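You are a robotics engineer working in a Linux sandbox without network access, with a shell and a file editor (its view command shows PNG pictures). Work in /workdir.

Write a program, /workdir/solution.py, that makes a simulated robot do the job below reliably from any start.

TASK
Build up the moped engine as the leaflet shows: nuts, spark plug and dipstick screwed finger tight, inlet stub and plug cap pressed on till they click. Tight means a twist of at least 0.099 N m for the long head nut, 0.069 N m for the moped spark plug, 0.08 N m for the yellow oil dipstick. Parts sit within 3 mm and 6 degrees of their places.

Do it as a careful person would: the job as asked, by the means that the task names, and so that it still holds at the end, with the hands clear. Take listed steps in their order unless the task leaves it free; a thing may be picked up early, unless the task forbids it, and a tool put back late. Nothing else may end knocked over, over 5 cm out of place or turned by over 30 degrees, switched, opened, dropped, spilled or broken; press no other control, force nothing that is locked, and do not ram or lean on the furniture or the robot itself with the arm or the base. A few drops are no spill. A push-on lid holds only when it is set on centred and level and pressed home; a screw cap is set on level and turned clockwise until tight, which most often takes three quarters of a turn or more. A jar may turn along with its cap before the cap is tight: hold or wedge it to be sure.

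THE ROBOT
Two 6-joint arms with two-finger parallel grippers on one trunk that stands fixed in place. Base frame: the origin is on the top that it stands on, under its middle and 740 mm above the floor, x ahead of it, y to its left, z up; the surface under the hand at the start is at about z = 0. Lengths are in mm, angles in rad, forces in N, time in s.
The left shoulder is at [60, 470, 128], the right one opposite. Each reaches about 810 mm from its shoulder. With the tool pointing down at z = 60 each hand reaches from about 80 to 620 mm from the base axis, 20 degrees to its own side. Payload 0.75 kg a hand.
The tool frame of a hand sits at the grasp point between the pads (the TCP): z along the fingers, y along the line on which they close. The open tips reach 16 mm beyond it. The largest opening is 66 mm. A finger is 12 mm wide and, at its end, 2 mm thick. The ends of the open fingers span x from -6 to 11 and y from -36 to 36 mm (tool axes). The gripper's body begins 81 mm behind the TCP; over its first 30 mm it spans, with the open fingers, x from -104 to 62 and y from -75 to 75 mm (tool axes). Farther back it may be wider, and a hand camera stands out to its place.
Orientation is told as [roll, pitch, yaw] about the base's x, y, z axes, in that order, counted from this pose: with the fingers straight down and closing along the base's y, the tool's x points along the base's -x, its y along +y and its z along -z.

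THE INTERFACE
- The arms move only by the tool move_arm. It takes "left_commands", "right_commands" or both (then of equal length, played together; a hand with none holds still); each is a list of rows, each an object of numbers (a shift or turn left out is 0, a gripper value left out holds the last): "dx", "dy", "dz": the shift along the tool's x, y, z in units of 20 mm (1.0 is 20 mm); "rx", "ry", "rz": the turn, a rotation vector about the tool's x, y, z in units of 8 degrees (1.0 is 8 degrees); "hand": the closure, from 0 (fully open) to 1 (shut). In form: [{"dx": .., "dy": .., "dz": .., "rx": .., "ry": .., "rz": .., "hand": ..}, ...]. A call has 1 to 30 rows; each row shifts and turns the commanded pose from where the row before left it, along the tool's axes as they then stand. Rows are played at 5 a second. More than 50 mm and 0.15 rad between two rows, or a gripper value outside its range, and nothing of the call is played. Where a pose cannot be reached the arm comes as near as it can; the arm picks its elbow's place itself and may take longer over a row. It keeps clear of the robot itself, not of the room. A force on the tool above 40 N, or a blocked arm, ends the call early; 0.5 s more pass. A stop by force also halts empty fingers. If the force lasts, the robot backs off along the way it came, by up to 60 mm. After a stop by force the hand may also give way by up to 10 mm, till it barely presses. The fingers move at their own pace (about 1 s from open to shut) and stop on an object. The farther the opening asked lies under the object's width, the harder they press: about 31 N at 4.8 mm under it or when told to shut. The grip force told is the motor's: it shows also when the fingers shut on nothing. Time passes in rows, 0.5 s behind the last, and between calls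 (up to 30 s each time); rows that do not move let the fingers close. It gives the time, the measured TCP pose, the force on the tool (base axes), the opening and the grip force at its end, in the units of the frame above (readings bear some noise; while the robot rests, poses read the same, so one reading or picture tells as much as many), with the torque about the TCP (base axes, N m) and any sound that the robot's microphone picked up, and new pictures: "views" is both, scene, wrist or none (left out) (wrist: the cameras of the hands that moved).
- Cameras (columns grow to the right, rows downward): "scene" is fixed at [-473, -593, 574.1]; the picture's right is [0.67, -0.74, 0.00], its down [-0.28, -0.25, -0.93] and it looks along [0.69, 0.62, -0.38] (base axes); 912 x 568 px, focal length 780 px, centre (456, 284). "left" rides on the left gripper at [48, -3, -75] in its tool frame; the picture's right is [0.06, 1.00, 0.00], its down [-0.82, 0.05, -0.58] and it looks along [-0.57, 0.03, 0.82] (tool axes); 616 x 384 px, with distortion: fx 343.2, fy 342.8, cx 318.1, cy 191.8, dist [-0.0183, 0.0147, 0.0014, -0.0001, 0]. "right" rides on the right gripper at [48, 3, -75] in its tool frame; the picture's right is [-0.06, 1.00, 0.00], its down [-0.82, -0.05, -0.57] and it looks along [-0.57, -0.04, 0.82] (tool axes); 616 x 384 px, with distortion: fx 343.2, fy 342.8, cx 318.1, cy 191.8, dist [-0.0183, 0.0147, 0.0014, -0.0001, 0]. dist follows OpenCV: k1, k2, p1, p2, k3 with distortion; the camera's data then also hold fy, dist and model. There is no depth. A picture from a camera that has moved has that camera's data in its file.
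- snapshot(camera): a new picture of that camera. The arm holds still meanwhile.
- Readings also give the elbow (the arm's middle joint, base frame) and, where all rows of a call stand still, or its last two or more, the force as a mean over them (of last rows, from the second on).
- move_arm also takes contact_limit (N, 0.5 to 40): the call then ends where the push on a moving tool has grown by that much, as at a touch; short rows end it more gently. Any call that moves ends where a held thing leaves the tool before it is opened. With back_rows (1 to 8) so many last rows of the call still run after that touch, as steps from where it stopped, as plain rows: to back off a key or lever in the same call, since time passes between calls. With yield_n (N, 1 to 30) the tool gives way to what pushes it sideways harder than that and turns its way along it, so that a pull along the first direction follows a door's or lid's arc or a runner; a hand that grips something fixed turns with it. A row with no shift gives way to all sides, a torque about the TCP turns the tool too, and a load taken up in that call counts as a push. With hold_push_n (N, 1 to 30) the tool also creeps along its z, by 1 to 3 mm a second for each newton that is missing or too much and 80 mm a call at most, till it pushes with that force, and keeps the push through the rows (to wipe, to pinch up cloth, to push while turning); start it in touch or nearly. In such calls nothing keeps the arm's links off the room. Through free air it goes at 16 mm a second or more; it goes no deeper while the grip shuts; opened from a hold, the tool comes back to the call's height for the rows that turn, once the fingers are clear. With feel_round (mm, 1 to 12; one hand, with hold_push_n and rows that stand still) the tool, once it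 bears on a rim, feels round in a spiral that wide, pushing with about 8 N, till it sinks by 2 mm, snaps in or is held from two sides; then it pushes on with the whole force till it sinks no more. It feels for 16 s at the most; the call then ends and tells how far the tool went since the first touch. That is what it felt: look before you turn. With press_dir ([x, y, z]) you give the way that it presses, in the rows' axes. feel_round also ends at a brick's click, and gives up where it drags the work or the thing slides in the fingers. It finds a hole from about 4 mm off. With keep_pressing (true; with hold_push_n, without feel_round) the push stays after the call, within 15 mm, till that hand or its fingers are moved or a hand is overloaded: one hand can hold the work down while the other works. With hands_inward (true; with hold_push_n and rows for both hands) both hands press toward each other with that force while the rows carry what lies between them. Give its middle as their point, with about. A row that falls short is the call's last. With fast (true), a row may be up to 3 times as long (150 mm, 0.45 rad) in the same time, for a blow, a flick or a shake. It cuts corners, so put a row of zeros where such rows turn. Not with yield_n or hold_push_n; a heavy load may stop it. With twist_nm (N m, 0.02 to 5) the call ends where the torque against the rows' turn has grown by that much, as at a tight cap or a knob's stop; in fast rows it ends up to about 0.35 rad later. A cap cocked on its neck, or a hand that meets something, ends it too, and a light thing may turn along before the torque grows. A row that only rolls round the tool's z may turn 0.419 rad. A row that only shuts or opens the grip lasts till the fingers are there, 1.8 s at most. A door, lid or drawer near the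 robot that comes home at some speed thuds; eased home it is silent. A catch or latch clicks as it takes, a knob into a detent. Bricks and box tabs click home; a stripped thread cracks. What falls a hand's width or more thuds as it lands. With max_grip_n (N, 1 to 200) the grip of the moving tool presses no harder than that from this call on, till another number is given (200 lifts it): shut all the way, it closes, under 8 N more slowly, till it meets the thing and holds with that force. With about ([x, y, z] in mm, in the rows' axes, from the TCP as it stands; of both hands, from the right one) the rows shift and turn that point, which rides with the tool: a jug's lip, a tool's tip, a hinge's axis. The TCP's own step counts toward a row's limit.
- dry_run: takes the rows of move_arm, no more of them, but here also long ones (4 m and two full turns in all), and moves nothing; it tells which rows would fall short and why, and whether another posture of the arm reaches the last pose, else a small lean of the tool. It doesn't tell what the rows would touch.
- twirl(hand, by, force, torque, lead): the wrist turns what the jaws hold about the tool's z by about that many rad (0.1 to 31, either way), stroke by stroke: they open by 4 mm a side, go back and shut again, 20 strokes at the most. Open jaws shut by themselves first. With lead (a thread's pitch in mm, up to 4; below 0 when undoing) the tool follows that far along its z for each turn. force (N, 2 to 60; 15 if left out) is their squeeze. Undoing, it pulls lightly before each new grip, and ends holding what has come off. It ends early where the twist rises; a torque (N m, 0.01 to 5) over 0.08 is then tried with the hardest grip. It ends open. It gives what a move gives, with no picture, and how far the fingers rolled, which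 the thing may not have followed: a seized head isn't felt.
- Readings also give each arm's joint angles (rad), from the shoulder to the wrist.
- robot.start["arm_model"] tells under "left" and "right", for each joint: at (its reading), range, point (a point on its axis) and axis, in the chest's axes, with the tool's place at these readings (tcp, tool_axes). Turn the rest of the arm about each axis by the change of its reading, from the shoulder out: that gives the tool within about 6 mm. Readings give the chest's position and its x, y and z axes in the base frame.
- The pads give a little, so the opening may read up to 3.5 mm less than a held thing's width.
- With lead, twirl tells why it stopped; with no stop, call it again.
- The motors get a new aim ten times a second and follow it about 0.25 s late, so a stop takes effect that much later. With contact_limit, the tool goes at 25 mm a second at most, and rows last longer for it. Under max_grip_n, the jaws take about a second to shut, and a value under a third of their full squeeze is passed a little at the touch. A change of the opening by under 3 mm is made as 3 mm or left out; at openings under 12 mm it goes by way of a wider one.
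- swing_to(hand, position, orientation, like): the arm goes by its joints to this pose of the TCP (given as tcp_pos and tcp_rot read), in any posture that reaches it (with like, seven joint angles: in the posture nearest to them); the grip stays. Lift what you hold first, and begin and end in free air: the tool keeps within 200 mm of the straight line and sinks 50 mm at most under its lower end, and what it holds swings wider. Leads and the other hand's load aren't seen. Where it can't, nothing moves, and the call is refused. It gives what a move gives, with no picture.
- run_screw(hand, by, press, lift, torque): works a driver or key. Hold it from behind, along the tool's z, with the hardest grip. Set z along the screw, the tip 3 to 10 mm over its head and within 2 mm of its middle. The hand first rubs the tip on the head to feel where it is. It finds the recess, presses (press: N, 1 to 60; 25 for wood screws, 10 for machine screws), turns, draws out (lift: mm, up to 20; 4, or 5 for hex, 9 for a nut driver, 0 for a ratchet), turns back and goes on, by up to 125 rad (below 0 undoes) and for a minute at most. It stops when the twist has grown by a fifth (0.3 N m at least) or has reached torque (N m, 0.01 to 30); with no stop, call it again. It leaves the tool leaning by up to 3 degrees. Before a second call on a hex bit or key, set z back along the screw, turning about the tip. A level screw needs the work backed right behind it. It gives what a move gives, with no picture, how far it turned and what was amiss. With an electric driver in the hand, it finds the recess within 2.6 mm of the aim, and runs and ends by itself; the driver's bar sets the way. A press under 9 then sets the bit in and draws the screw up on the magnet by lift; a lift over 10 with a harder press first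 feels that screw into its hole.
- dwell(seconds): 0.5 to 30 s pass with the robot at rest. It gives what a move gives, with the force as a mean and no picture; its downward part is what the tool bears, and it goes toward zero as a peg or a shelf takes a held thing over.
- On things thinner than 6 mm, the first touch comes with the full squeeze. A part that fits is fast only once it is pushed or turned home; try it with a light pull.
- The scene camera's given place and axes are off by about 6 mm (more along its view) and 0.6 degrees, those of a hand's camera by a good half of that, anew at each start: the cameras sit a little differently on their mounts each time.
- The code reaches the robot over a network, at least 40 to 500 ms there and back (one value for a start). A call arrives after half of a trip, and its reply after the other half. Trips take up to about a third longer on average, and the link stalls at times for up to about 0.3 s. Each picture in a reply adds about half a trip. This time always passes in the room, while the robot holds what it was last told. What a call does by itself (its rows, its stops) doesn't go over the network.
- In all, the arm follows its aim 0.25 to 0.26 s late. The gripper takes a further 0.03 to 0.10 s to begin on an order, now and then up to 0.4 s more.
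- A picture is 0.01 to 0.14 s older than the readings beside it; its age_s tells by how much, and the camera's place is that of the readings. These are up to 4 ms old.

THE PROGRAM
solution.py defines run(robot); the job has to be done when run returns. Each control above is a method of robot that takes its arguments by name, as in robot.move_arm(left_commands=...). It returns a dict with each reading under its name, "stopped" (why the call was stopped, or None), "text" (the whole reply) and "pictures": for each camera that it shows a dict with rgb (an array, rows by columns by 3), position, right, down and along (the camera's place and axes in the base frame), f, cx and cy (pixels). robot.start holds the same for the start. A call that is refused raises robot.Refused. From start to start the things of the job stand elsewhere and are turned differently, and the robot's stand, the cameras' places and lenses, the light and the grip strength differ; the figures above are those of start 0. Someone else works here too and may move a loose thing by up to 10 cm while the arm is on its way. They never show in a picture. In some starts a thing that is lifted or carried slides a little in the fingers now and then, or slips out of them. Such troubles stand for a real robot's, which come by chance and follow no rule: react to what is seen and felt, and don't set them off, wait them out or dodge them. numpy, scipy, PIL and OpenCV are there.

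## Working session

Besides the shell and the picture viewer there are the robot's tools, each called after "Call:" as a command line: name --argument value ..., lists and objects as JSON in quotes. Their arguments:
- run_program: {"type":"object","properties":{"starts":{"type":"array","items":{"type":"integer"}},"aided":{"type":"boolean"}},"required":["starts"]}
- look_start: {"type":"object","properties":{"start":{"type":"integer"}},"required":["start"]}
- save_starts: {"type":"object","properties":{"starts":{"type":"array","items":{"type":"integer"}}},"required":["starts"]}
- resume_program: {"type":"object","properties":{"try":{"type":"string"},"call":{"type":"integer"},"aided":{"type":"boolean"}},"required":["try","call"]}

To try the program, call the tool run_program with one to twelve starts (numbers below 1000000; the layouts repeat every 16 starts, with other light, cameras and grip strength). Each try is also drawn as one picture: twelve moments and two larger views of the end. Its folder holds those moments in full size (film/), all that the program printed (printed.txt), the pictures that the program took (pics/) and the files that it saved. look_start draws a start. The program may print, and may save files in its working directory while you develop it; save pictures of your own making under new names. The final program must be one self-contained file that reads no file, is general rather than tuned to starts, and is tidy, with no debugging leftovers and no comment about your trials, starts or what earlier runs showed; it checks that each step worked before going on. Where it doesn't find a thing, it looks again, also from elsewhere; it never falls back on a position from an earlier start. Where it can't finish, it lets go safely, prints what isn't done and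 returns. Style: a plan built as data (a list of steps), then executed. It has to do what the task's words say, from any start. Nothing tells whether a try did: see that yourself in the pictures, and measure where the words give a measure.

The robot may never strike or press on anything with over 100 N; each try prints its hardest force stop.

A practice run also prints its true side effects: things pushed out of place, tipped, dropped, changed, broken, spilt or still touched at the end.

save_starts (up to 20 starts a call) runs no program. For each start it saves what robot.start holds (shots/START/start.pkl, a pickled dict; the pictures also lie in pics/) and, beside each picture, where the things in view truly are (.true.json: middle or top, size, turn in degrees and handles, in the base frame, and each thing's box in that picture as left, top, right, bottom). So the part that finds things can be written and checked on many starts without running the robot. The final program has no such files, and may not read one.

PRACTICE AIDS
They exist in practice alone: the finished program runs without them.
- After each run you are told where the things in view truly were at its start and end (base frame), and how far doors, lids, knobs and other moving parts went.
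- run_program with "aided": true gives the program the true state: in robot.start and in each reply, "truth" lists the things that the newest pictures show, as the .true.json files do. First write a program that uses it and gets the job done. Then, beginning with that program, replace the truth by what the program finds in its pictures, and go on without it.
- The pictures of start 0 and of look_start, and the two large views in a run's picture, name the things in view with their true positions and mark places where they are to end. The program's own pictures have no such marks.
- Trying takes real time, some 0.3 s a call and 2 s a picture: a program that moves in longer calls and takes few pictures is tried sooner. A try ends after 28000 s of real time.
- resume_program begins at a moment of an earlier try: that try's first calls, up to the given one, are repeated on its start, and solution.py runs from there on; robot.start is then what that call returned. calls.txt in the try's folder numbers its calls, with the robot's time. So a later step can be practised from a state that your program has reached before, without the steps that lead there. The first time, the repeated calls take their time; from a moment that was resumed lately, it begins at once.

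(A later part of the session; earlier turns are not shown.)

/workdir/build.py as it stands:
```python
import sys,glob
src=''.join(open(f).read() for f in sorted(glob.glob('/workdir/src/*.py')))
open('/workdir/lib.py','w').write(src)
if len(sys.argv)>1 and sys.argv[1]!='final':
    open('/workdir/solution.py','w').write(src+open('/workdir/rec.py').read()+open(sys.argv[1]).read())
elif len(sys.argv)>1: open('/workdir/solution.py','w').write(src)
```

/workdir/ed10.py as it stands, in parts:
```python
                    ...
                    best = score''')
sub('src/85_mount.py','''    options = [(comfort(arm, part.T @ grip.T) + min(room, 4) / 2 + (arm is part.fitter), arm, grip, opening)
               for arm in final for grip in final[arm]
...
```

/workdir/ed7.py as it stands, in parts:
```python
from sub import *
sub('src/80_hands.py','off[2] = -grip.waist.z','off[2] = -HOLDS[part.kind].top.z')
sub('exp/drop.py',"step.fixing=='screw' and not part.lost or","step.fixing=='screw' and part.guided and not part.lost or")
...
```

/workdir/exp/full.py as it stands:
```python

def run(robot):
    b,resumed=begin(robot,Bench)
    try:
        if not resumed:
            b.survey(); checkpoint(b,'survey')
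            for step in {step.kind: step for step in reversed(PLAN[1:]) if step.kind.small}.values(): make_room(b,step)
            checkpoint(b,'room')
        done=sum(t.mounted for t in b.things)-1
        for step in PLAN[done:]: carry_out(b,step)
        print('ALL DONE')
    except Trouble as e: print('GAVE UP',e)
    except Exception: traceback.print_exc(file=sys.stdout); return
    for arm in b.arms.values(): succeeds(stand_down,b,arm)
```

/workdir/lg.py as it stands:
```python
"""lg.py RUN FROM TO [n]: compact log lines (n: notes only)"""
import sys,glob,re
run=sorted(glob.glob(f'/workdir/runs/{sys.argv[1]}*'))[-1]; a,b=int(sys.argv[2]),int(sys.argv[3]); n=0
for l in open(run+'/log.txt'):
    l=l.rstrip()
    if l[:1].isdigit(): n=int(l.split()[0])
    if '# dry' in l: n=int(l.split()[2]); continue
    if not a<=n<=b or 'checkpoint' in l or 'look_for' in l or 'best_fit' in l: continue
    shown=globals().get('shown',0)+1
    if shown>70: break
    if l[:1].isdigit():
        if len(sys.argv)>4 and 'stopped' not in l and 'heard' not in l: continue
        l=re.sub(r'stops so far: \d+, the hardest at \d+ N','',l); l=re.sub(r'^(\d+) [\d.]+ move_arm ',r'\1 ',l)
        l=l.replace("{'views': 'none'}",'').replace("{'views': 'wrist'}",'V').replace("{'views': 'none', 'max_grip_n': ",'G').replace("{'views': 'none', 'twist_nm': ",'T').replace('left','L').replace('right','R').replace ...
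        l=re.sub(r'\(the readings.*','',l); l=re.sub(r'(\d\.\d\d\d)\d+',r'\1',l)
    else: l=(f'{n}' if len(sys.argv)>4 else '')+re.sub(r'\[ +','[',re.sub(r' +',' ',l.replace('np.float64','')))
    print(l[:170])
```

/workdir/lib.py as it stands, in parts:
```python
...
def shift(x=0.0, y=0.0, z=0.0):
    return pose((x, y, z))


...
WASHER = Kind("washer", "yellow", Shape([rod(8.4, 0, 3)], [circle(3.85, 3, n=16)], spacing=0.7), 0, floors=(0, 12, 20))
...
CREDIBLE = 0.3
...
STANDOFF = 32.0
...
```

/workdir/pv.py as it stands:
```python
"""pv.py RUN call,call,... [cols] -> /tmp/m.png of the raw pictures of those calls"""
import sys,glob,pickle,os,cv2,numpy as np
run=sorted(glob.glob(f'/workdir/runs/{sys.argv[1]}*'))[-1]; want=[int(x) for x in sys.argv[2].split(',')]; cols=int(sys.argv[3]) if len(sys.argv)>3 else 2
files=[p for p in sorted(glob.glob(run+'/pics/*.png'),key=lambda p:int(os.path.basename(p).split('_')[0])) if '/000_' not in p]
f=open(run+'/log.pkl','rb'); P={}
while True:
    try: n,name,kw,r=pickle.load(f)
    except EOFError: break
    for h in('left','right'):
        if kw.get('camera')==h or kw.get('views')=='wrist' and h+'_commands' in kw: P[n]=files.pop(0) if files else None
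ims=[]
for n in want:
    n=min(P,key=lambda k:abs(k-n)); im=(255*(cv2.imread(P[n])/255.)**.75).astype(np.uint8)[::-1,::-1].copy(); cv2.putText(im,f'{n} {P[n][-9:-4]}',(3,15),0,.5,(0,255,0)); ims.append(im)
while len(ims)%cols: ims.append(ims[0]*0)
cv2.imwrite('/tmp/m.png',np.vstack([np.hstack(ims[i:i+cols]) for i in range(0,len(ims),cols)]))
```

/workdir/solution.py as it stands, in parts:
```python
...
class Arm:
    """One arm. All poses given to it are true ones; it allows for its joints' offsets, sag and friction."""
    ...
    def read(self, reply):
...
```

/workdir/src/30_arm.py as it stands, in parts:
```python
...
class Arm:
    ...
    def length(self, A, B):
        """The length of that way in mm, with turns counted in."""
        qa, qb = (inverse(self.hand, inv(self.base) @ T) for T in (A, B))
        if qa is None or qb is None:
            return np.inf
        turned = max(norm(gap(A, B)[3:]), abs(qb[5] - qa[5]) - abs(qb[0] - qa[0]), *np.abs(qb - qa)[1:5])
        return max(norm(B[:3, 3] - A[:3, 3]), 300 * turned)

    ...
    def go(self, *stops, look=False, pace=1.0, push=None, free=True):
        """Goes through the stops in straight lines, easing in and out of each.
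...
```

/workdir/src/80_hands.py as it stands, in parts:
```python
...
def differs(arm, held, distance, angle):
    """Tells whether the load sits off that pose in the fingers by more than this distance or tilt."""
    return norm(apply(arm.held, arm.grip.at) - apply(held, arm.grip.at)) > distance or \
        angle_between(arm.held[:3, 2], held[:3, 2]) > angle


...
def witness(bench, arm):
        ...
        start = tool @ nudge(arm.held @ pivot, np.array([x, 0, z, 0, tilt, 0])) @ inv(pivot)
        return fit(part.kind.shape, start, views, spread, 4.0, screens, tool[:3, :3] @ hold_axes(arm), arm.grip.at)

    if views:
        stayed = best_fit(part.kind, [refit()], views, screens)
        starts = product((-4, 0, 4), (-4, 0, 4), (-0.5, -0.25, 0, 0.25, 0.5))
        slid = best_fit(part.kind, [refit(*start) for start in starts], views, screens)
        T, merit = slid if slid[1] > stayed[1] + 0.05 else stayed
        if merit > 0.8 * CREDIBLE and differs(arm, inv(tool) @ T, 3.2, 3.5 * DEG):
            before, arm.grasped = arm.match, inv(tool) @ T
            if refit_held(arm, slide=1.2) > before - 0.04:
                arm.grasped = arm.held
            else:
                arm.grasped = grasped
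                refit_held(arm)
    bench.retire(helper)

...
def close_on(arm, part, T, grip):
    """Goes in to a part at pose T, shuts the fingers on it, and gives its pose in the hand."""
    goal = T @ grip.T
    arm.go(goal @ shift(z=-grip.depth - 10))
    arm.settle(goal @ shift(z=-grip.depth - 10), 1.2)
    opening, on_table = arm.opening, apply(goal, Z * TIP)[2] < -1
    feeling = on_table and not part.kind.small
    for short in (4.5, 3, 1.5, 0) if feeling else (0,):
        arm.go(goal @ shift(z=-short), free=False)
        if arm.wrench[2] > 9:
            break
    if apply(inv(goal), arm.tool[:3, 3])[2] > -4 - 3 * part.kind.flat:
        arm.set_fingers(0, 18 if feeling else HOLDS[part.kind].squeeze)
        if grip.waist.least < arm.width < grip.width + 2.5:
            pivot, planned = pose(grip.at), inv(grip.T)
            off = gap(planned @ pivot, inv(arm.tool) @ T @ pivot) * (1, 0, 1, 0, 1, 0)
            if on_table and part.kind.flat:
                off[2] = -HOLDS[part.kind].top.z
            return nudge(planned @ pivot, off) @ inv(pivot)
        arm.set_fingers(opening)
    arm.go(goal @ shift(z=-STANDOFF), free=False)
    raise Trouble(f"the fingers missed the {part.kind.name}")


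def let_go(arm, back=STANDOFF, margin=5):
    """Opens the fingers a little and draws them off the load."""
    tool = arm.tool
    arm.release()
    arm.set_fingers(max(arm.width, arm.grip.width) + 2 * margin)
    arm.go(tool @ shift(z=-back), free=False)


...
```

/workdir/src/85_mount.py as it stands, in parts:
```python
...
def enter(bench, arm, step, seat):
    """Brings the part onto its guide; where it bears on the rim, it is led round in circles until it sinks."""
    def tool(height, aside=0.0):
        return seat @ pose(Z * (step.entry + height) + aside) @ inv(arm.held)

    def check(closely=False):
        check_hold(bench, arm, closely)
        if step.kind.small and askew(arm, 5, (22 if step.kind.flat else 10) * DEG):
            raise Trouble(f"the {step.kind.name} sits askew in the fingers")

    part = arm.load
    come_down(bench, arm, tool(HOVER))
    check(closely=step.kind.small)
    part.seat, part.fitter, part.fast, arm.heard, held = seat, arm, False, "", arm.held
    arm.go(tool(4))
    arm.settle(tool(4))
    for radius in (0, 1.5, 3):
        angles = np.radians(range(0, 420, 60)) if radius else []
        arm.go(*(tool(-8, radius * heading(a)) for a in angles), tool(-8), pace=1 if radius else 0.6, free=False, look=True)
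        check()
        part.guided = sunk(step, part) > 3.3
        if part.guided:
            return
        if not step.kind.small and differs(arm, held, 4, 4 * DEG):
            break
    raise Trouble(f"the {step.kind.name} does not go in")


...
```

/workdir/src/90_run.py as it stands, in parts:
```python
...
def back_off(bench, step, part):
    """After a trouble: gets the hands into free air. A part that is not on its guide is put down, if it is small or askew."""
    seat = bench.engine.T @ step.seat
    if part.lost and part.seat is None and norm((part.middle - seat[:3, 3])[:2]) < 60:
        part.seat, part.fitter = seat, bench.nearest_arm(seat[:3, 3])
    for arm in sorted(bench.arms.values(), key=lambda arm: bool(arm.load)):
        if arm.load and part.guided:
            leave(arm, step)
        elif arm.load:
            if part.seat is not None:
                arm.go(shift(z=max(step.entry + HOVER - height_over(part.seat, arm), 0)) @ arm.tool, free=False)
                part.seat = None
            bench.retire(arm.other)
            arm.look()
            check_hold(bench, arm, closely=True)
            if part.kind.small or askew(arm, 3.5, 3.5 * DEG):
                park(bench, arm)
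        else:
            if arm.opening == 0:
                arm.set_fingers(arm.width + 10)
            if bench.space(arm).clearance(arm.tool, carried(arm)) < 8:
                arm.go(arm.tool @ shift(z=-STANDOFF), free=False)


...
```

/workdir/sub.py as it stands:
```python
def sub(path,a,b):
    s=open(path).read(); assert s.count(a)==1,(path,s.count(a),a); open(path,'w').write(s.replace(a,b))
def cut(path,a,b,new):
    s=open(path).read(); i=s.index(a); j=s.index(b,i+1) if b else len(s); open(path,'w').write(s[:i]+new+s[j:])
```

```bash
cd /workdir && cat dbg.py | head -30; ls runs/041_start39/dbg | awk -F_ '$1>=550 && $1<=572'; python3 pv.py 041_start39 558,560,562,569 2
```

```text
"""dbg.py RUN FROM TO [cols]: montage of the debug crops of calls FROM..TO"""
import sys,glob,cv2,numpy as np
run=sorted(glob.glob(f'/workdir/runs/{sys.argv[1]}*'))[-1]; a,b=int(sys.argv[2]),int(sys.argv[3]); W=int(sys.argv[4]) if len(sys.argv)>4 else 7
t=[]
for f in sorted(glob.glob(run+'/dbg/*.jpg')):
    if a<=int(f.split('/')[-1][:4])<=b:
        im=cv2.imread(f); t+=np.hsplit(im,im.shape[1]//im.shape[0])
while len(t)%W: t.append(t[0]*0)
cv2.imwrite('/tmp/m.png',np.vstack([np.hstack(t[i:i+W]) for i in range(0,len(t),W)])); print(len(t))
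0550_143.jpg
0550_143.pkl
0556_144.jpg
0556_144.pkl
0558_145.jpg
0558_145.pkl
0562_146.jpg
0562_146.pkl
0564_147.jpg
0564_147.pkl
0565_148.jpg
0565_148.pkl
0571_149.jpg
0571_149.pkl
```

View /tmp/m.png

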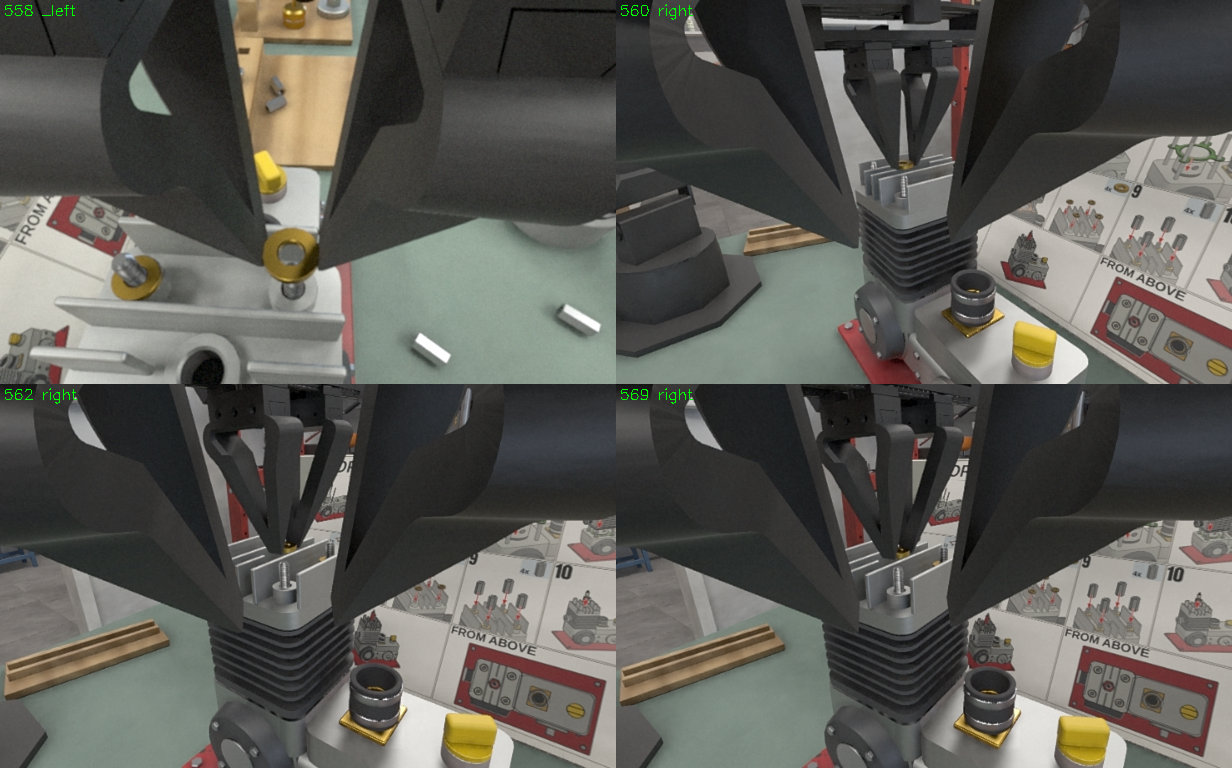

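```bash
cd /workdir && python3 dbg.py 041_start39 550 571 5
```

```text
15
```

View /tmp/m.png

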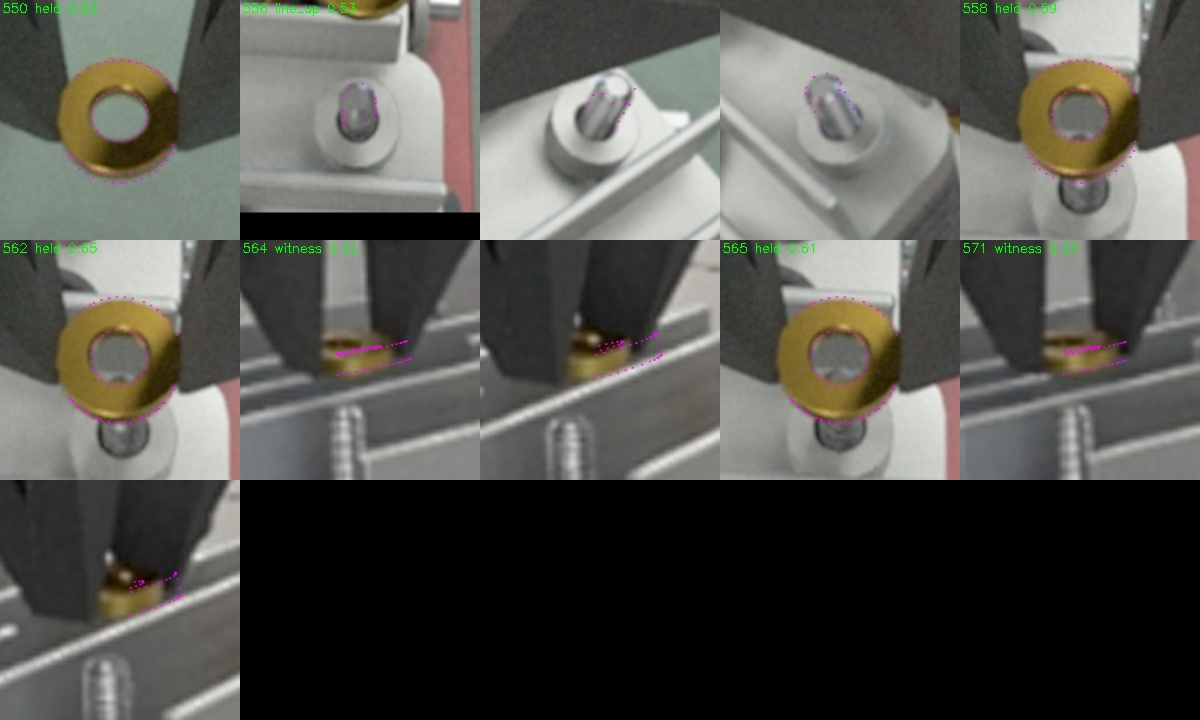

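```bash
cd /workdir && for a in "041_start35 1075 1100" "041_start41 985 1008" "041_start44 1005 1060"; do echo == $a; python3 lg.py $a | cut -c1-140 | grep -v "^ # pick" | grep -v "^ # sight"; done | head -150
```

```text
== 041_start35 1075 1100
1076 L 25 V [263.1 -48.7 276.5] [-1.2 4.3 -1.4] [0.04 0.03 0.04] 26.3 0.0
1077 L 3  [266.8 -58.2 263.2] [-0.2 -0.3 0.6] [0.07 0.01 -0.02] 26.3 0.0
1078 L 3  [274.4 -69.9 257.0] [-0.7 -1.4 0.0] [0.04 0.04 -0.06] 26.3 0.1
1079 L 2 G200} [273.0 -70.3 256.6] [-1.7 3.0 -1.3] [-0.11 -0.04 -0.09] 12.1 33.3
1080 R 2 G200} [282.5 -100.3 235.9] [0.6 -0.5 0.4] [-0.04 -0.01 0.02] 24.8 0.0
1081 R 5  [306.9 -140.4 252.5] [-0.2 0.7 -1.5] [0.04 0.02 -0.02] 24.8 0.1
1083 R 21  [274.2 -395.2 289.6] [2.9 1.2 1.6] [0.0 0.03 -0.05] 24.8 0.0
1084 snapshot {'camera': 'L'}
 # held moved [0.8 -0.3 -0.1] [0. 0.1 0.3] off plan [5.2 -0.3 0.3] [0. 0.7 0.3] q0.70
1086 L 21 V [345.1 175.4 257.9] [-0.8 -0.5 0.2] [0.02 0.0 -0.03] 12.1 33.3
1088 L 9 V [291.8 120.4 259.3] [-2.2 4.1 -1.7] [-0.02 0.02 -0.1] 12.1 32.8
1090 L 18 V [372.2 133.2 259.2] [-3.6 3.3 -2.8] [0.0 -0.01 0.05] 12.1 33.0
 # fit line_up moved [0.3 -0.3 -0.2] [0. -0. 0.] q0.48 n225
1092 L 21 V [332.5 135.8 248.6] [2.3 -3.4 1.4] [0.03 0.0 0.02] 12.1 32.7
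 # held moved [-0. -0. 0.1] [0.1 0.2 1. ] off plan [5.2 -0.4 0.4] [0.1 0.9 1.3] q0.62
1094 R 25 V [361.4 -44.7 276.4] [-3.7 -3.7 -2.6] [-0.02 -0.02 -0.08] 24.8 0.0
1096 R 26 V [202.1 89.5 260.1] [0.3 -5.2 -2.3] [-0.04 0.05 0.05] 24.8 0.1
1098 R 17  [272.1 -394.6 290.5] [0.2 -0.1 -2.5] [-0.01 -0.04 -0.02] 24.8 0.1
 # witness [280, 219] sees [-0.6 0.3 0.6] [-0.1 -0.1 -1.7] off plan [4.6 -0.1 1. ] [0. 0.8 -0.5] q0.71
 # enter TROUBLE the head nut sits askew in the fingers
 # Trouble: the head nut sits askew in the fingers.
1099 snapshot {'camera': 'L'}
 # held moved [-0. -0. -0.] [-0. -0. 0.] off plan [5.2 -0.4 0.4] [0.1 0.9 1.3] q0.63
== 041_start41 985 1008
985 L 2  [153.5 58.8 291.4] [0.0 1.5 -0.1] [0.1 0.0 -0.03] 26.2 0.0
986 L 3  [155.7 49.8 286.4] [-0.9 2.8 -0.6] [0.07 0.04 0.03] 26.2 0.0
987 L 2 G200} [156.3 49.2 286.7] [-1.6 2.0 0.4] [0.02 -0.01 0.07] 12.2 27.0
988 R 2 G200} [168.2 34.9 285.1] [0.6 0.8 0.8] [-0.03 0.0 0.02] 24.1 0.0
989 R 5  [182.6 3.0 319.5] [0.7 -0.1 -1.6] [0.06 0.0 -0.04] 24.1 0.0
991 R 25  [276.4 -391.6 293.5] [-0.6 1.1 -0.7] [0.0 -0.06 0.02] 24.1 0.0
992 snapshot {'camera': 'L'}
 # held moved [4.5 -0.1 -1. ] [-0.1 0.2 0.9] off plan [5.3 -0.1 -0. ] [-0.1 0.3 0.9] q0.64
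994 L 13 V [290.4 201.8 259.0] [-1.3 1.6 -0.5] [0.01 -0.02 0.06] 12.2 27.3
996 L 18 V [277.1 168.4 272.2] [-0.5 2.7 -0.8] [0.0 0.0 -0.06] 12.2 27.1
998 L 30  [305.9 152.6 273.1] [-2.1 2.9 -0.5] [-0.07 -0.04 0.07] 12.2 26.9
999 L 4 V [306.1 152.6 273.2] [-2.3 2.7 0.0] [-0.01 -0.01 0.04] 12.2 26.7
 # fit line_up moved [-0.5 -0.6 -0. ] [-0. -0. 0.] q0.46 n207
1001 L 20 V [265.1 164.9 249.6] [1.8 -2.8 1.8] [-0.01 0.01 0.02] 12.2 27.0
 # held moved [0.1 0.1 -0.2] [-0.1 0.2 -1.1] off plan [5.5 0. -0.2] [-0.1 0.5 -0.2] q0.57
1003 R 23 V [240.8 51.8 270.1] [-2.2 -3.5 -1.7] [-0.04 -0.01 -0.05] 24.1 0.1
1005 R 11 V [159.1 94.6 261.9] [0.7 1.9 1.2] [-0.09 0.0 0.06] 24.1 0.0
1007 R 17  [275.9 -390.0 291.3] [-2.7 0.2 -2.2] [-0.02 -0.05 -0.05] 24.1 0.1
 # witness [218, 220] sees [-0.9 -0.4 -0.8] [0.2 -0.3 0.1] off plan [4.5 -0.4 -1. ] [0.1 0.2 -0.1] q0.65
 # enter TROUBLE the head nut sits askew in the fingers
 # Trouble: the head nut sits askew in the fingers.
1008 snapshot {'camera': 'L'}
 # held moved [0. 0. -0.] [0. -0. -0.2] off plan [5.5 0. -0.2] [-0.1 0.4 -0.3] q0.56
== 041_start44 1005 1060
1005 L 3  [208.9 -113.0 223.3] [-0.7 5.5 -1.5] [-0.06 0.02 0.0] 24.3 0.1
1006 L 2  [208.6 -115.5 224.5] [-1.0 0.6 -0.7] [0.06 0.0 0.06] 24.3 0.0
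1007 L 2  [207.6 -115.1 223.7] [-0.1 0.4 0.4] [-0.01 0.01 0.0] 24.3 0.0
1008 L 3  [212.7 -119.3 208.1] [0.8 1.6 0.3] [0.02 0.05 -0.01] 24.3 0.0
1009 L 2 G200} [212.5 -119.0 206.4] [-1.0 3.6 0.5] [-0.01 0.01 -0.08] 12.0 27.4
1010 R 2 G200} [224.5 -133.6 175.5] [1.8 1.1 -0.5] [0.0 -0.02 0.02] 24.9 0.1
1011 R 5  [248.1 -170.5 199.7] [0.0 0.2 -2.2] [0.03 -0.04 -0.04] 24.9 0.1
1013 R 18  [272.6 -402.1 293.3] [-1.0 0.6 -2.4] [0.07 -0.04 -0.02] 24.9 0.1
1014 snapshot {'camera': 'L'}
 # held moved [-0.6 0.6 -0.1] [-0. -0.1 -0.5] off plan [-4.3 0.6 -3.8] [-0. -0.5 -0.5] q0.71
1016 L 14 V [270.8 167.2 250.5] [2.8 -3.5 1.5] [-0.02 -0.04 0.06] 12.0 27.9
1018 L 26 V [282.4 184.0 252.9] [1.8 -3.0 1.0] [0.04 0.06 0.0] 12.0 28.6
1020 L 30  [311.5 174.1 280.9] [-1.4 1.6 -0.9] [0.02 0.03 0.05] 12.0 27.7
1021 L 2 V [311.7 174.0 281.0] [-1.5 0.7 -1.0] [-0.01 0.0 0.05] 12.0 27.9
 # fit line_up moved [-0.4 -1. -0. ] [0. 0. -0.] q0.47 n236
1023 L 20 V [270.1 179.0 245.0] [1.9 -1.9 0.7] [0.0 0.01 -0.06] 12.0 27.8
 # held moved [0. 0. 0.] [0. 0.1 0.6] off plan [-4.3 0.6 -3.8] [0. -0.4 0.1] q0.66
1025 R 23 V [247.2 60.8 255.2] [-0.8 -4.7 -0.8] [-0.02 -0.02 -0.01] 24.9 0.0
1027 R 13 V [165.0 103.3 257.3] [0.3 -5.7 -2.1] [0.04 0.06 0.07] 24.9 0.1
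1029 R 18  [273.2 -401.2 290.6] [-3.2 -0.3 -2.7] [-0.01 -0.04 -0.03] 24.9 0.1
 # witness [217, 218] sees [1.2 1.7 1.9] [-0.3 -0. -1.3] off plan [-3.1 2.3 -1.9] [-0.3 -0.4 -1.3] q0.67
 # enter TROUBLE the head nut sits askew in the fingers
 # Trouble: the head nut sits askew in the fingers.
1030 snapshot {'camera': 'L'}
 # held moved [0. -0. 0.] [-0. 0. -0.1] off plan [-4.3 0.6 -3.8] [0. -0.3 -0. ] q0.66
1032 R 23 V [245.4 62.3 255.7] [-2.3 -4.4 -2.3] [-0.01 -0.02 -0.04] 24.9 0.1
1034 R 13 V [166.3 103.0 258.0] [0.0 -5.9 -1.7] [0.0 0.02 0.06] 24.9 0.0
1036 R 18  [272.8 -401.5 290.1] [-1.8 -0.6 -1.6] [-0.01 -0.03 -0.02] 24.9 0.0
 # witness [216, 217] sees [-0.5 -0.3 1.4] [0.1 0.3 -0.9] off plan [-4.8 0.2 -2.4] [0.1 -0. -0.9] q0.50
1038 L 24 V [116.7 -98.5 41.0] [0.1 -1.0 1.3] [0.07 -0.03 0.02] 12.0 28.1
 # held moved [-0. -0. -0.] [-0. -0.1 -0.1] off plan [-4.3 0.6 -3.8] [0. -0.5 -0.2] q0.67
1039 L 4  [115.3 -95.5 26.5] [0.2 5.4 6.8] [0.06 0.09 0.05] 12.0 27.7
1040 L 2 G200} [114.8 -95.9 19.2] [-0.9 0.7 1.0] [0.01 0.01 0.04] 24.0 0.0
1041 L 4  [116.8 -93.0 48.7] [-0.1 0.2 -1.1] [-0.03 0.04 -0.05] 24.0 0.1
1045 L 10 V [113.8 -82.8 72.7] [-1.1 -5.2 -1.0] [0.01 0.05 0.05] 24.0 0.1
1047 L 16 V [130.6 -89.3 78.3] [-1.1 6.2 -0.7] [-0.05 -0.03 0.1] 24.0 0.1
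1050 L 2 G200} [130.8 -89.8 78.5] [-1.0 6.6 -1.0] [-0.04 0.0 0.0] 27.0 0.0
1052 L 17 V [116.1 -99.7 62.8] [0.2 7.2 -1.7] [-0.04 0.01 -0.03] 27.0 0.2
1053 L 3  [115.4 -101.5 44.1] [-0.5 -2.0 0.8] [0.06 -0.03 0.0] 27.0 0.1
1054 L 2  [116.0 -96.9 38.3] [0.1 -3.9 0.1] [0.01 -0.02 -0.01] 27.0 0.0
1055 L 2  [115.5 -97.6 39.3] [-0.6 5.4 -0.6] [-0.02 0.03 0.02] 27.0 0.1
1056 L 2  [115.8 -99.9 46.1] [-1.4 4.1 -0.8] [0.0 -0.03 0.06] 27.0 0.0
1057 L 3  [117.4 -101.8 35.6] [0.1 -2.2 1.1] [0.04 0.03 -0.05] 27.0 0.1
1058 L 4  [116.1 -99.4 60.7] [0.1 1.2 -2.7] [-0.03 -0.03 -0.01] 27.0 0.0
 # bring TROUBLE the fingers missed the head nut
 # Trouble: the fingers missed the head nut.
```

```bash
cd /workdir && cat an38.py; grep -n "CREDIBLE =" src/*; cat src/30_arm.py
```

```text
"""an38.py RUNPREFIX: the last twists of each screwed part"""
import pickle,glob,sys,numpy as np
for run in sorted(glob.glob(f'/workdir/runs/{sys.argv[1]}*')):
    f=open(run+'/log.pkl','rb'); L={}
    while True:
        try: n,name,kw,r=pickle.load(f)
        except EOFError: break
        L[n]=(name,kw,r)
    last=min(L)-1
    for l in open(run+'/ck/list.txt'):
        n=int(l.split()[0])
        if 'mounted' in l and any(w in l for w in('nut','spark','dipstick')):
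            seq=[]
            for k in range(last,n):
                if k in L and L[k][0]=='move_arm':
                    name,kw,r=L[k]; h='left' if 'left_commands' in kw else 'right'; rows=kw[h+'_commands']
                    if 'twist_nm' in kw: seq.append('S%d%s'%(100*r[h+'_wrist_torque'][2],'!'*bool(r['stopped'])))
                    elif len(rows)==1 and abs(abs(rows[0]['rz'])-0.04/0.13963)<0.01: seq.append('%d'%round(100*r[h+'_wrist_torque'][2]))
                    if 'crack' in r['text']: seq.append('CRACK')
            print(run[-1],l.split()[-1][:4],sum(s[0]=='S' for s in seq),' '.join(seq[-24:]))
        last=n
src/55_find.py:10:CREDIBLE = 0.3


# -------------------------------------------------------------------- arms

WIDEST = 66.0
TIP = 16.0
PAD = 3.3
TICK = 1.5e-3
WANDER, WANDER_LENGTH = np.repeat([1.0, 3.5e-3], 3), 20.0


class Trouble(Exception):
    """Something did not work out; the step at hand may be tried again."""


def read_pose(reply, hand):
    R = Rotation.from_euler("xyz", reply[hand + "_tcp_rot"]).as_matrix()
    return pose(reply[hand + "_tcp_pos"], R) @ DOWN


def camera_pose(picture):
    return frame(picture["position"], picture["along"], np.asarray(picture["right"]))


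def joints_near(hand, T, q):
    """Joint angles for T that lie next to q."""
    q = q.copy()
    for _ in range(5):
        J, error = jacobian(hand, q), gap(forward(hand, q), T)
        J[3:] *= 200
        error[3:] *= 200
        q += np.linalg.solve(J.T @ J + 4 * np.eye(6), J.T @ error)
    return q


class Lag:
    """A Kalman filter for how far the joints stay behind their aims.

    Its state is each joint's sag and friction, and a wander of the whole aim that changes as the aim travels.
    """

    def __init__(self, hand):
        self.hand = hand
        self.value = np.r_[0, -14, -9, 0, 0, 0, 5, 11, 9, 3.5, 3, 4, np.zeros(6)] * 1e-3
        self.doubt = np.diag(np.r_[[3e-3] * 6, [1.5e-3] * 6, WANDER] ** 2)

    @property
    def friction(self):
        return self.value[6:12]

    def terms(self, q, way):
        """The shoulder's sag grows with the arm's reach."""
        reach = UPPER_ARM[0] * np.cos(q[1]) + UPPER_ARM[2] * np.sin(q[1]) + FOREARM * np.sin(q[1] + q[2])
        return np.c_[np.diag([1, (reach - 110) / 240, 1, 1, 1, 1]), np.diag(way * np.ones(6)), -inv(jacobian(self.hand, q))]

    def lead(self, q, way=0):
        return self.terms(q, way) @ self.value

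    def travel(self, distance):
        keep = np.r_[np.ones(12), np.full(6, np.exp(-distance / WANDER_LENGTH))]
        drift = np.array([0.3, 1, 1, 0.3, 0.3, 0.3] + [0.1] * 6) * 1e-4
        self.value *= keep
        self.doubt *= np.outer(keep, keep)
        self.doubt += np.diag(np.r_[drift ** 2 * distance, WANDER ** 2 * (1 - keep[12:] ** 2)])

    def learn(self, q, ahead, moved):
        """Takes note that the joints have moved so far, to q, and that their aims lie so far ahead."""
        strain = (ahead - self.lead(q)) / self.friction
        slid = (np.abs(strain) > 1) | (np.abs(moved) > 0.7 * TICK) & (strain * np.sign(moved) > 0.2)
        slid &= np.abs(ahead - self.lead(q)) < 0.04
        H = self.terms(q, np.sign(strain))[slid]
        gain = self.doubt @ H.T @ inv(H @ self.doubt @ H.T + np.eye(len(H)) * TICK ** 2)
        self.value += gain @ (ahead[slid] - H @ self.value)
        self.value[6:12] = np.clip(self.friction, 1.5e-3, 16e-3)
        self.doubt -= gain @ H @ self.doubt


class Arm:
    """One arm. All poses given to it are true ones; it allows for its joints' offsets, sag and friction."""

    def __init__(self, robot, hand, team):
        self.robot, self.hand, self.team = robot, hand, team
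        self.offsets, self.base, self.lag = np.zeros(6), np.eye(4), Lag(hand)
        self.opening, self.view, self.gains = WIDEST, None, np.ones(3, np.float32)
        self.load = self.grip = self.grasped = self.held = None
        self.burden, self.match, self.span, self.heard = 0.0, 0.0, 0.0, ""
        self.read(robot.start)
        self.aim = read_pose(robot.start, hand)
        self.mount = self.told_mount = inv(self.aim) @ camera_pose(robot.start["pictures"][hand])
        self.home = tool_at((270, 400 * SIDE[hand], 290))

    @property
    def other(self):
        return next(arm for arm in self.team.values() if arm is not self)

    def tool_for(self, q):
        return self.base @ forward(self.hand, q + self.offsets)

    @property
    def tool(self):
        return self.tool_for(self.q)

    def joints(self, T, slack=0.0):
        """The joint readings that put the tool at T; None if it is out of reach, or the forearm would meet the stand."""
        q, (x, y, z) = inverse(self.hand, inv(self.base) @ T), apply(T, -Z * HAND)
        if q is None or y * SIDE[self.hand] < 90 and x < 106 - z / 3 - 100 * slack:
            return None
        q = q - self.offsets
        return q if (q > JOINT_LOW - slack).all() and (q < JOINT_HIGH + slack).all() else None

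    def read(self, reply):
        self.posture = list(map(float, reply[self.hand + "_joint angles"]))
        q = np.array(self.posture)[[0, 1, 3, 4, 5, 6]]
        q[[0, 3, 5]] *= -SIDE[self.hand]
        self.q = joints_near(self.hand, read_pose(reply, self.hand), q)
        self.width = reply[self.hand + "_gripper_width"]
        self.wrench = np.r_[reply[self.hand + "_ft_force"], reply[self.hand + "_wrist_torque"]]
        if self.load:
            self.load.T = self.tool @ self.held

    def call(self, name, **arguments):
        try:
            reply = getattr(self.robot, name)(**arguments)
        except self.robot.Refused as refusal:
            raise Trouble(f"the robot refused: {refusal}") from None
        if name not in ("snapshot", "dry_run"):
            for arm in self.team.values():
                arm.read(reply)
        self.heard += f" {reply.get('heard', '')}".rstrip()
        picture = reply.get("pictures", {}).get(self.hand)
        if picture is not None:
            self.q = joints_near(self.hand, camera_pose(picture) @ inv(self.told_mount), self.q)
            self.view = View(self, picture)
        return reply

    def preview(self, T):
        """The view that the camera would have with the tool at T, but for its picture."""
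        view = copy(self.view)
        view.q, view.width = self.joints(T), round(self.opening)
        view.place()
        return view

    def look(self):
        self.call("snapshot", camera=self.hand)
        return self.view

    def commands(self, steps):
        """The robot's rows for steps, each a change of pose in the tool's axes."""
        rows = [(*step[:3, 3] / 20, *log(step[:3, :3]) / (8 * DEG), 1 - self.opening / WIDEST) for step in steps]
        return {self.hand + "_commands": [dict(zip(("dx", "dy", "dz", "rx", "ry", "rz", "hand"), map(float, row))) for row in rows]}

    def rows(self, steps, look=False, **options):
        """Plays steps, and raises Trouble if the arm or its load does not follow."""
        self.lag.travel(sum(norm(step[:3, 3]) + 100 * norm(log(step[:3, :3])) for step in steps))
        for i in range(0, len(steps), 30):
            views, before = "wrist" if look and i + 30 >= len(steps) else "none", self.q
            reply = self.call("move_arm", **self.commands(steps[i:i + 30]), views=views, **options)
            why, part = reply["stopped"] or "short of its aim" * ("out of reach" in reply["text"]), self.load
            if why:
                back = (before - self.q) * min(0.03 / (norm((before - self.q)[:3]) + 1e-6), 1) * (not reply["stopped"])
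                self.anchor(forward(self.hand, self.aim_for(self.q + back)))
            if part and ("left the tool" in why or self.width < 1.5):
                self.release()
                part.lost = True
                raise Trouble(f"the {part.kind.name} slipped out of the fingers")
            if part and self.width < self.span - 5:
                self.span = self.width
                raise Trouble(f"the {part.kind.name} has slid in the fingers")
            if why and not ("twist_nm" in options and "torque" in why):
                raise Trouble(f"the {self.hand} arm was {why}")
        return reply

    def play(self, aims, look=False, free=False, **options):
        """Runs through joint aims, one a row; free tells that the tool touches nothing."""
        steps, before = [], self.q
        for q in aims:
            start, way = self.aim, gap(self.aim, forward(self.hand, q))
            n = int(max(norm(way[:3]) / 48, norm(way[3:]) / 0.148)) + 1
            for t in np.arange(1, n + 1) / n:
                T = nudge(start, way * t)
                steps.append(inv(self.aim) @ T)
                self.aim = T
        reply = self.rows(steps, look, **options)
        if free:
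            self.lag.learn(self.q, aims[-1] - self.q - self.give(self.q, Z * self.burden), self.q - before)
        return reply

    def give(self, q, force):
        """How far the joints' aims must lie beyond q for the tool to exert this force."""
        return jacobian(self.hand, q)[:3].T @ force / 1000 / STIFFNESS

    def aim_for(self, q, way=0):
        return q + self.lag.lead(q, way) + self.give(q, Z * self.burden)

    def anchor(self, T):
        """Makes the commanded pose a known one again: T, as the readings tell it."""
        posture = self.posture
        for T in (T, shift(z=60) @ T, self.home):
            angles = Rotation.from_matrix(T[:3, :3] @ DOWN[:3, :3]).as_euler("xyz")
            try:
                self.call("swing_to", hand=self.hand, position=T[:3, 3].tolist(), orientation=angles.tolist(), like=posture)
            except Trouble:
                T = forward(self.hand, self.q)
            wrist_flipped = self.q[4] < 0
            if not wrist_flipped:
                break
        self.aim = T
        self.lag.travel(WANDER_LENGTH)

    def between(self, A, B, shares):
        """Poses on the way from A to B: the tool goes straight and turns as the joints would turn it."""
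        qa, qb = (inverse(self.hand, inv(self.base) @ T) for T in (A, B))
        if qa is None or qb is None:
            raise Trouble("a pose is out of reach")
        return [pose(A[:3, 3] + (B[:3, 3] - A[:3, 3]) * t, (self.base @ forward(self.hand, qa + (qb - qa) * t))[:3, :3])
                for t in shares]

    def length(self, A, B):
        """The length of that way in mm, with turns counted in."""
        qa, qb = (inverse(self.hand, inv(self.base) @ T) for T in (A, B))
        if qa is None or qb is None:
            return np.inf
        turned = max(norm(gap(A, B)[3:]), abs(qb[5] - qa[5]) - abs(qb[0] - qa[0]), *np.abs(qb - qa)[1:5])
        return max(norm(B[:3, 3] - A[:3, 3]), 300 * turned)

    def rehearse(self, stops):
        """What the robot says about the way through these stops."""
        shares = np.linspace(0, 1, 30 // len(stops) + 1)[1:]
        way = [self.joints(T, 0.5) for A, B in zip([self.tool] + stops, stops) for T in self.between(A, B, shares)]
        aims = [self.aim] + [forward(self.hand, self.aim_for(q)) for q in way if q is not None]
        return self.call("dry_run", **self.commands(inv(A) @ B for A, B in zip(aims, aims[1:])))["text"]

    def barred(self, T):
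        """Tells whether the robot keeps the tool from this pose, as too near to its own body."""
        near = norm(T[:2, 3] - SHOULDER[self.hand][:2]) < 260 or norm(T[:2, 3]) < 160
        return near and all(words in answer for answer in [self.rehearse([T])] for words in ("robot's body", "no clear posture"))

    def go(self, *stops, look=False, pace=1.0, push=None, free=True):
        """Goes through the stops in straight lines, easing in and out of each.

        push is a force that the tool is to exert at the end; free tells that it touches nothing.
        """
        aims, start, q, lag = [], self.tool, self.q, self.lag
        for stop in stops:
            length = min(self.length(start, stop), 3000)
            t = np.linspace(0, 1, int(max(length / 33, np.sqrt(length) / 2.2) / pace) + 2)[1:]
            goals = [inverse(self.hand, inv(self.base) @ T) for T in self.between(start, stop, t * t * (3 - 2 * t))]
            if any(goal is None for goal in goals):
                raise Trouble("the way is out of reach")
            goals = np.array(goals) - self.offsets
            steps = np.diff(np.r_[[q], goals], axis=0)
            moves = np.abs(steps).sum(0) > TICK
            lag.value[12:] *= np.exp(-length / WANDER_LENGTH)
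            aims += [self.aim_for(goal, np.sign(step) * moves) for goal, step in zip(goals, steps)]
            start, q = stop, goals[-1]
        if push is not None:
            aims += [aims[-1] + self.give(q, push) * share for share in (0.33, 0.67, 1)]
        return self.play(aims + aims[-1:] * (4 if look else 1), look, free and push is None)

    def miss(self, T):
        """The gap to pose T of the tool's nose: the underside of its load, or else its fingertips."""
        nose = pose(self.held[:3, 3] if self.load else Z * TIP)
        return gap(self.tool @ nose, T @ nose)

    def inch(self, T, look=False, free=True):
        """One small correction toward T. Turning a joint back costs accuracy, so others stand in where they can."""
        weights, q = np.array([1, 1, 0.25, 30, 30, 30]), self.q
        J = jacobian(self.hand, q + self.offsets)
        J[:3] += np.cross(J[3:].T, self.tool[:3, :3] @ (self.held[:3, 3] if self.load else Z * TIP)).T
        aim, error, options = joints_near(self.hand, self.aim, q), self.miss(T) * weights, []
        middle, levers = self.aim_for(q), norm(J[:3], axis=0) + 100
        for used in product((0, 1), repeat=6):
            A = J * weights[:, None] * used
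            change = np.linalg.solve(A.T @ A + 100 * np.eye(6), A.T @ error)
            aims = np.where(used, middle + change + np.sign(change) * self.lag.friction, aim)
            options.append((norm(A @ change - error) ** 2 + 0.05 * norm((aims - aim) * levers), used, aims))
        return self.play([min(options)[2]] * 2, look, free)

    def settle(self, T, within=0.9, tries=3):
        """Corrects the tool's pose until its nose is that near to where it should be."""
        for _ in range(tries):
            if norm(self.miss(T) * (1, 1, 0.2, 20, 20, 20)) < within:
                break
            self.inch(T)

    def roll(self, angle, advance=0.0, off=0.0, **options):
        """Turns the hand clockwise, as it looks, about a line so far off its axis, while it advances along that."""
        count = int(abs(angle) / 0.41) + 1
        step = shift(off, 0, advance / count) @ turn(Z, angle / count) @ shift(-off)
        self.aim = self.aim @ np.linalg.matrix_power(step, count)
        return self.rows([step] * count, **options)

    def set_fingers(self, opening, force=200, look=False):
        self.opening = float(np.clip(opening, 0, WIDEST))
        return self.rows([np.eye(4)] * 2, look, max_grip_n=force)

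    def hold(self, part, grip, held):
        """Takes note that the fingers hold a part, with the pose held in the tool's frame."""
        self.load, self.grip, self.burden, self.match = part, grip, HOLDS[part.kind].weight, 0.0
        self.held, self.grasped, self.span = held, held, self.width
        part.T = self.tool @ held

    def release(self):
        self.load, self.burden = None, 0.0
```

```bash
cd /workdir && cat > /tmp/e.py <<'E'
from sub import *
sub('src/30_arm.py','''    def miss(self, T):''','''    def draw_back(self, tool, distance):
        """Draws the hand back from pose tool along its fingers, as far as the arm reaches; at need it goes straight up."""
        ways = [tool @ shift(z=-distance * share) for share in (1, 0.75, 0.5)]
        self.go(next((T for T in ways if self.length(tool, T) < np.inf), shift(z=distance / 2) @ tool), free=False)

    def miss(self, T):''')
sub('src/80_hands.py','''    arm.go(tool @ shift(z=-back), free=False)''','''    arm.draw_back(tool, back)''')
sub('src/80_hands.py','''    arm.go(goal @ shift(z=-STANDOFF), free=False)
    raise''','''    arm.draw_back(goal, STANDOFF)
    raise''')
sub('src/90_run.py','''                arm.go(arm.tool @ shift(z=-STANDOFF), free=False)''','''                arm.draw_back(arm.tool, STANDOFF)''')
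sub('src/80_hands.py','''        if merit > 0.8 * CREDIBLE and differs(''','''        if merit > CREDIBLE * (1.8 if part.kind is WASHER else 0.8) and differs(''')
sub('src/85_mount.py','''check(closely=step.kind.small)''','''check(closely=step.kind.small and not step.kind.flat)''')
E
PYTHONPATH=$PYTHONPATH:/workdir python3 /tmp/e.py 2>&1 || (cp /tmp/e.py ed_tmp.py && python3 ed_tmp.py); grep -n "draw_back" src/* | cut -c1-120; python3 an38.py 041 | cut -c1-130
```

```text
src/30_arm.py:260:    def draw_back(self, tool, distance):
src/80_hands.py:109:    arm.draw_back(goal, STANDOFF)
src/80_hands.py:118:    arm.draw_back(tool, back)
src/90_run.py:29:                arm.draw_back(arm.tool, STANDOFF)
2 dips 7 S7 S7 S7 S7 S5 S-8! 4 5 6 5 7 8 10 7 8 9 11 S-16! 16 20 18 19 31
2 nut 8 S9 S6 S0 S1 S4 S5 S5 S-22! 16 23 28 30
2 nut 8 S6 S9 S4 S5 S6 S4 S5 S-21! 21 27 27 27 28 28 37
2 nut 8 S3 S3 S3 S0 S6 S4 S4 S-18! 7 19 28 35
2 nut 8 S4 S2 S2 S3 S6 S2 S6 S-23! 18 28 31
2 plug 6 S9 S-14! 19 12 18 16 20 16 14 13 10 13 12 9 8 10 15 12 17 16 17 17 14 10
4 dips 7 S9 S5 S5 S5 S2 S9 S-17! 19 23 22 38
4 nut 8 S6 S8 S9 S4 S9 S8 S8 S-26! 14 23 28 27 30
4 nut 8 S6 S6 S7 S9 S9 S7 S5 S-22! 19 28 29 29 34
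4 nut 8 S7 S0 S3 S5 S3 S5 S6 S-24! 21 31
4 nut 9 S5 S-1 S9 S4 S10 S7 S2 S-25! 21 26 28 30 S-20! 8 30
4 plug 6 S5 S-7! 12 18 20 22 19 16 16 13 15 12 13 8 9 11 11 18 17 20 21 16 11 10
5 dips 7 S3 S4 S11 S5 S5 S8 S-13! 41
5 nut 8 S7 S6 S4 S8 S4 S3 S6 S-22! 24 25 25 26 33
5 nut 8 S2 S7 S6 S6 S3 S6 S8 S-25! 10 26 30
5 nut 8 S4 S5 S6 S4 S7 S6 S5 S-39! -4 11 26 31
5 nut 8 S3 S8 S8 S7 S8 S6 S6 S-26! 7 21 31
5 plug 6 S4 S-15! 11 16 17 20 15 21 18 13 19 15 13 12 6 2 10 10 16 13 24 16 18 14
9 dips 6 S8 S7 S5 S4 S5 S-14! 17 21 18 19 23 49
9 nut 8 S6 S9 S6 S4 S6 S6 S6 S-28! 10 22 29 32
9 nut 8 S5 S4 S4 S3 S3 S7 S6 S-20! 23 26 27 31
9 nut 8 S1 S5 S5 S4 S3 S8 S6 S-22! 13 28 29 31
9 nut 8 S6 S3 S4 S6 S9 S1 S6 S-21! 19 29 34
9 plug 6 S1 S-16! 16 19 17 19 22 22 22 21 17 11 11 14 13 12 11 12 12 20 20 18 17 19
1 dips 6 S5 S6 S7 S3 S3 S16 16 18 19 15 23 27 19 46
1 nut 8 S6 S7 S1 S3 S11 S5 S5 S-20! 12 18 24 27 28 30
1 nut 8 S4 S5 S3 S6 S4 S5 S7 S-23! 28 32
1 nut 8 S8 S10 S2 S4 S4 S3 S6 S-25! 23 29 33
1 nut 8 S5 S3 S8 S7 S5 S6 S6 S-18! 19 22 24 23 30
1 plug 6 S3 S-11! 11 20 19 18 18 17 16 19 9 10 16 11 16 10 14 18 19 16 17 12 12 8
2 dips 7 S5 S5 S4 S4 S4 S6 S-20! 20 34
2 nut 8 S5 S11 S1 S1 S6 S1 S4 S-30! 10 32
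2 nut 8 S3 S11 S4 S7 S6 S4 S5 S-19! 22 21 27 27 28 31
2 nut 8 S4 S7 S8 S7 S5 S4 S3 S-33! 4 14 24 36
2 nut 8 S8 S5 S7 S2 S6 S9 S6 S-32! 4 13 31
2 plug 6 S6 S-17! 13 15 19 18 21 17 20 21 18 14 12 13 11 14 8 12 16 16 17 18 17 17
4 dips 7 S1 S9 S5 S6 S7 S7 S-22! 20 21 56
4 nut 8 S2 S2 S6 S6 S3 S9 S4 S-24! 4 21 28 25 33
4 nut 8 S8 S6 S5 S4 S12 S3 S9 S-18! 20 22 21 23 24 29 30
4 nut 8 S4 S9 S5 S8 S7 S7 S4 S-28! 2 18 18 37
4 nut 8 S9 S4 S4 S3 S7 S3 S6 S-24! 26 34
4 plug 6 S6 S-17! 14 15 19 22 18 19 17 19 13 14 12 10 7 14 13 15 22 19 19 14 14 19
5 dips 6 S6 S5 S5 S6 S4 S14 11 17 13 18 16 18 18 21 42
5 nut 8 S7 S7 S7 S8 S6 S0 S5 S-23! 19 31
5 nut 8 S7 S4 S2 S4 S4 S8 S1 S-20! 16 25 24 28 33
5 nut 8 S6 S3 S5 S3 S6 S5 S8 S-25! 18 29 32
5 nut 8 S5 S8 S7 S7 S6 S7 S5 S-28! 6 10 29 34
5 plug 6 S6 S-19! 17 17 19 16 17 17 17 20 19 18 17 12 11 9 9 12 12 13 16 19 17 17
```

View /workdir/runs/041_start35/film.png

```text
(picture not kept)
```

```bash
cd /workdir && rm -f ed_tmp.py && python3 build.py exp/full.py && python3 -c "import ast;ast.parse(open('solution.py').read())"
```

```text
(no output)
```

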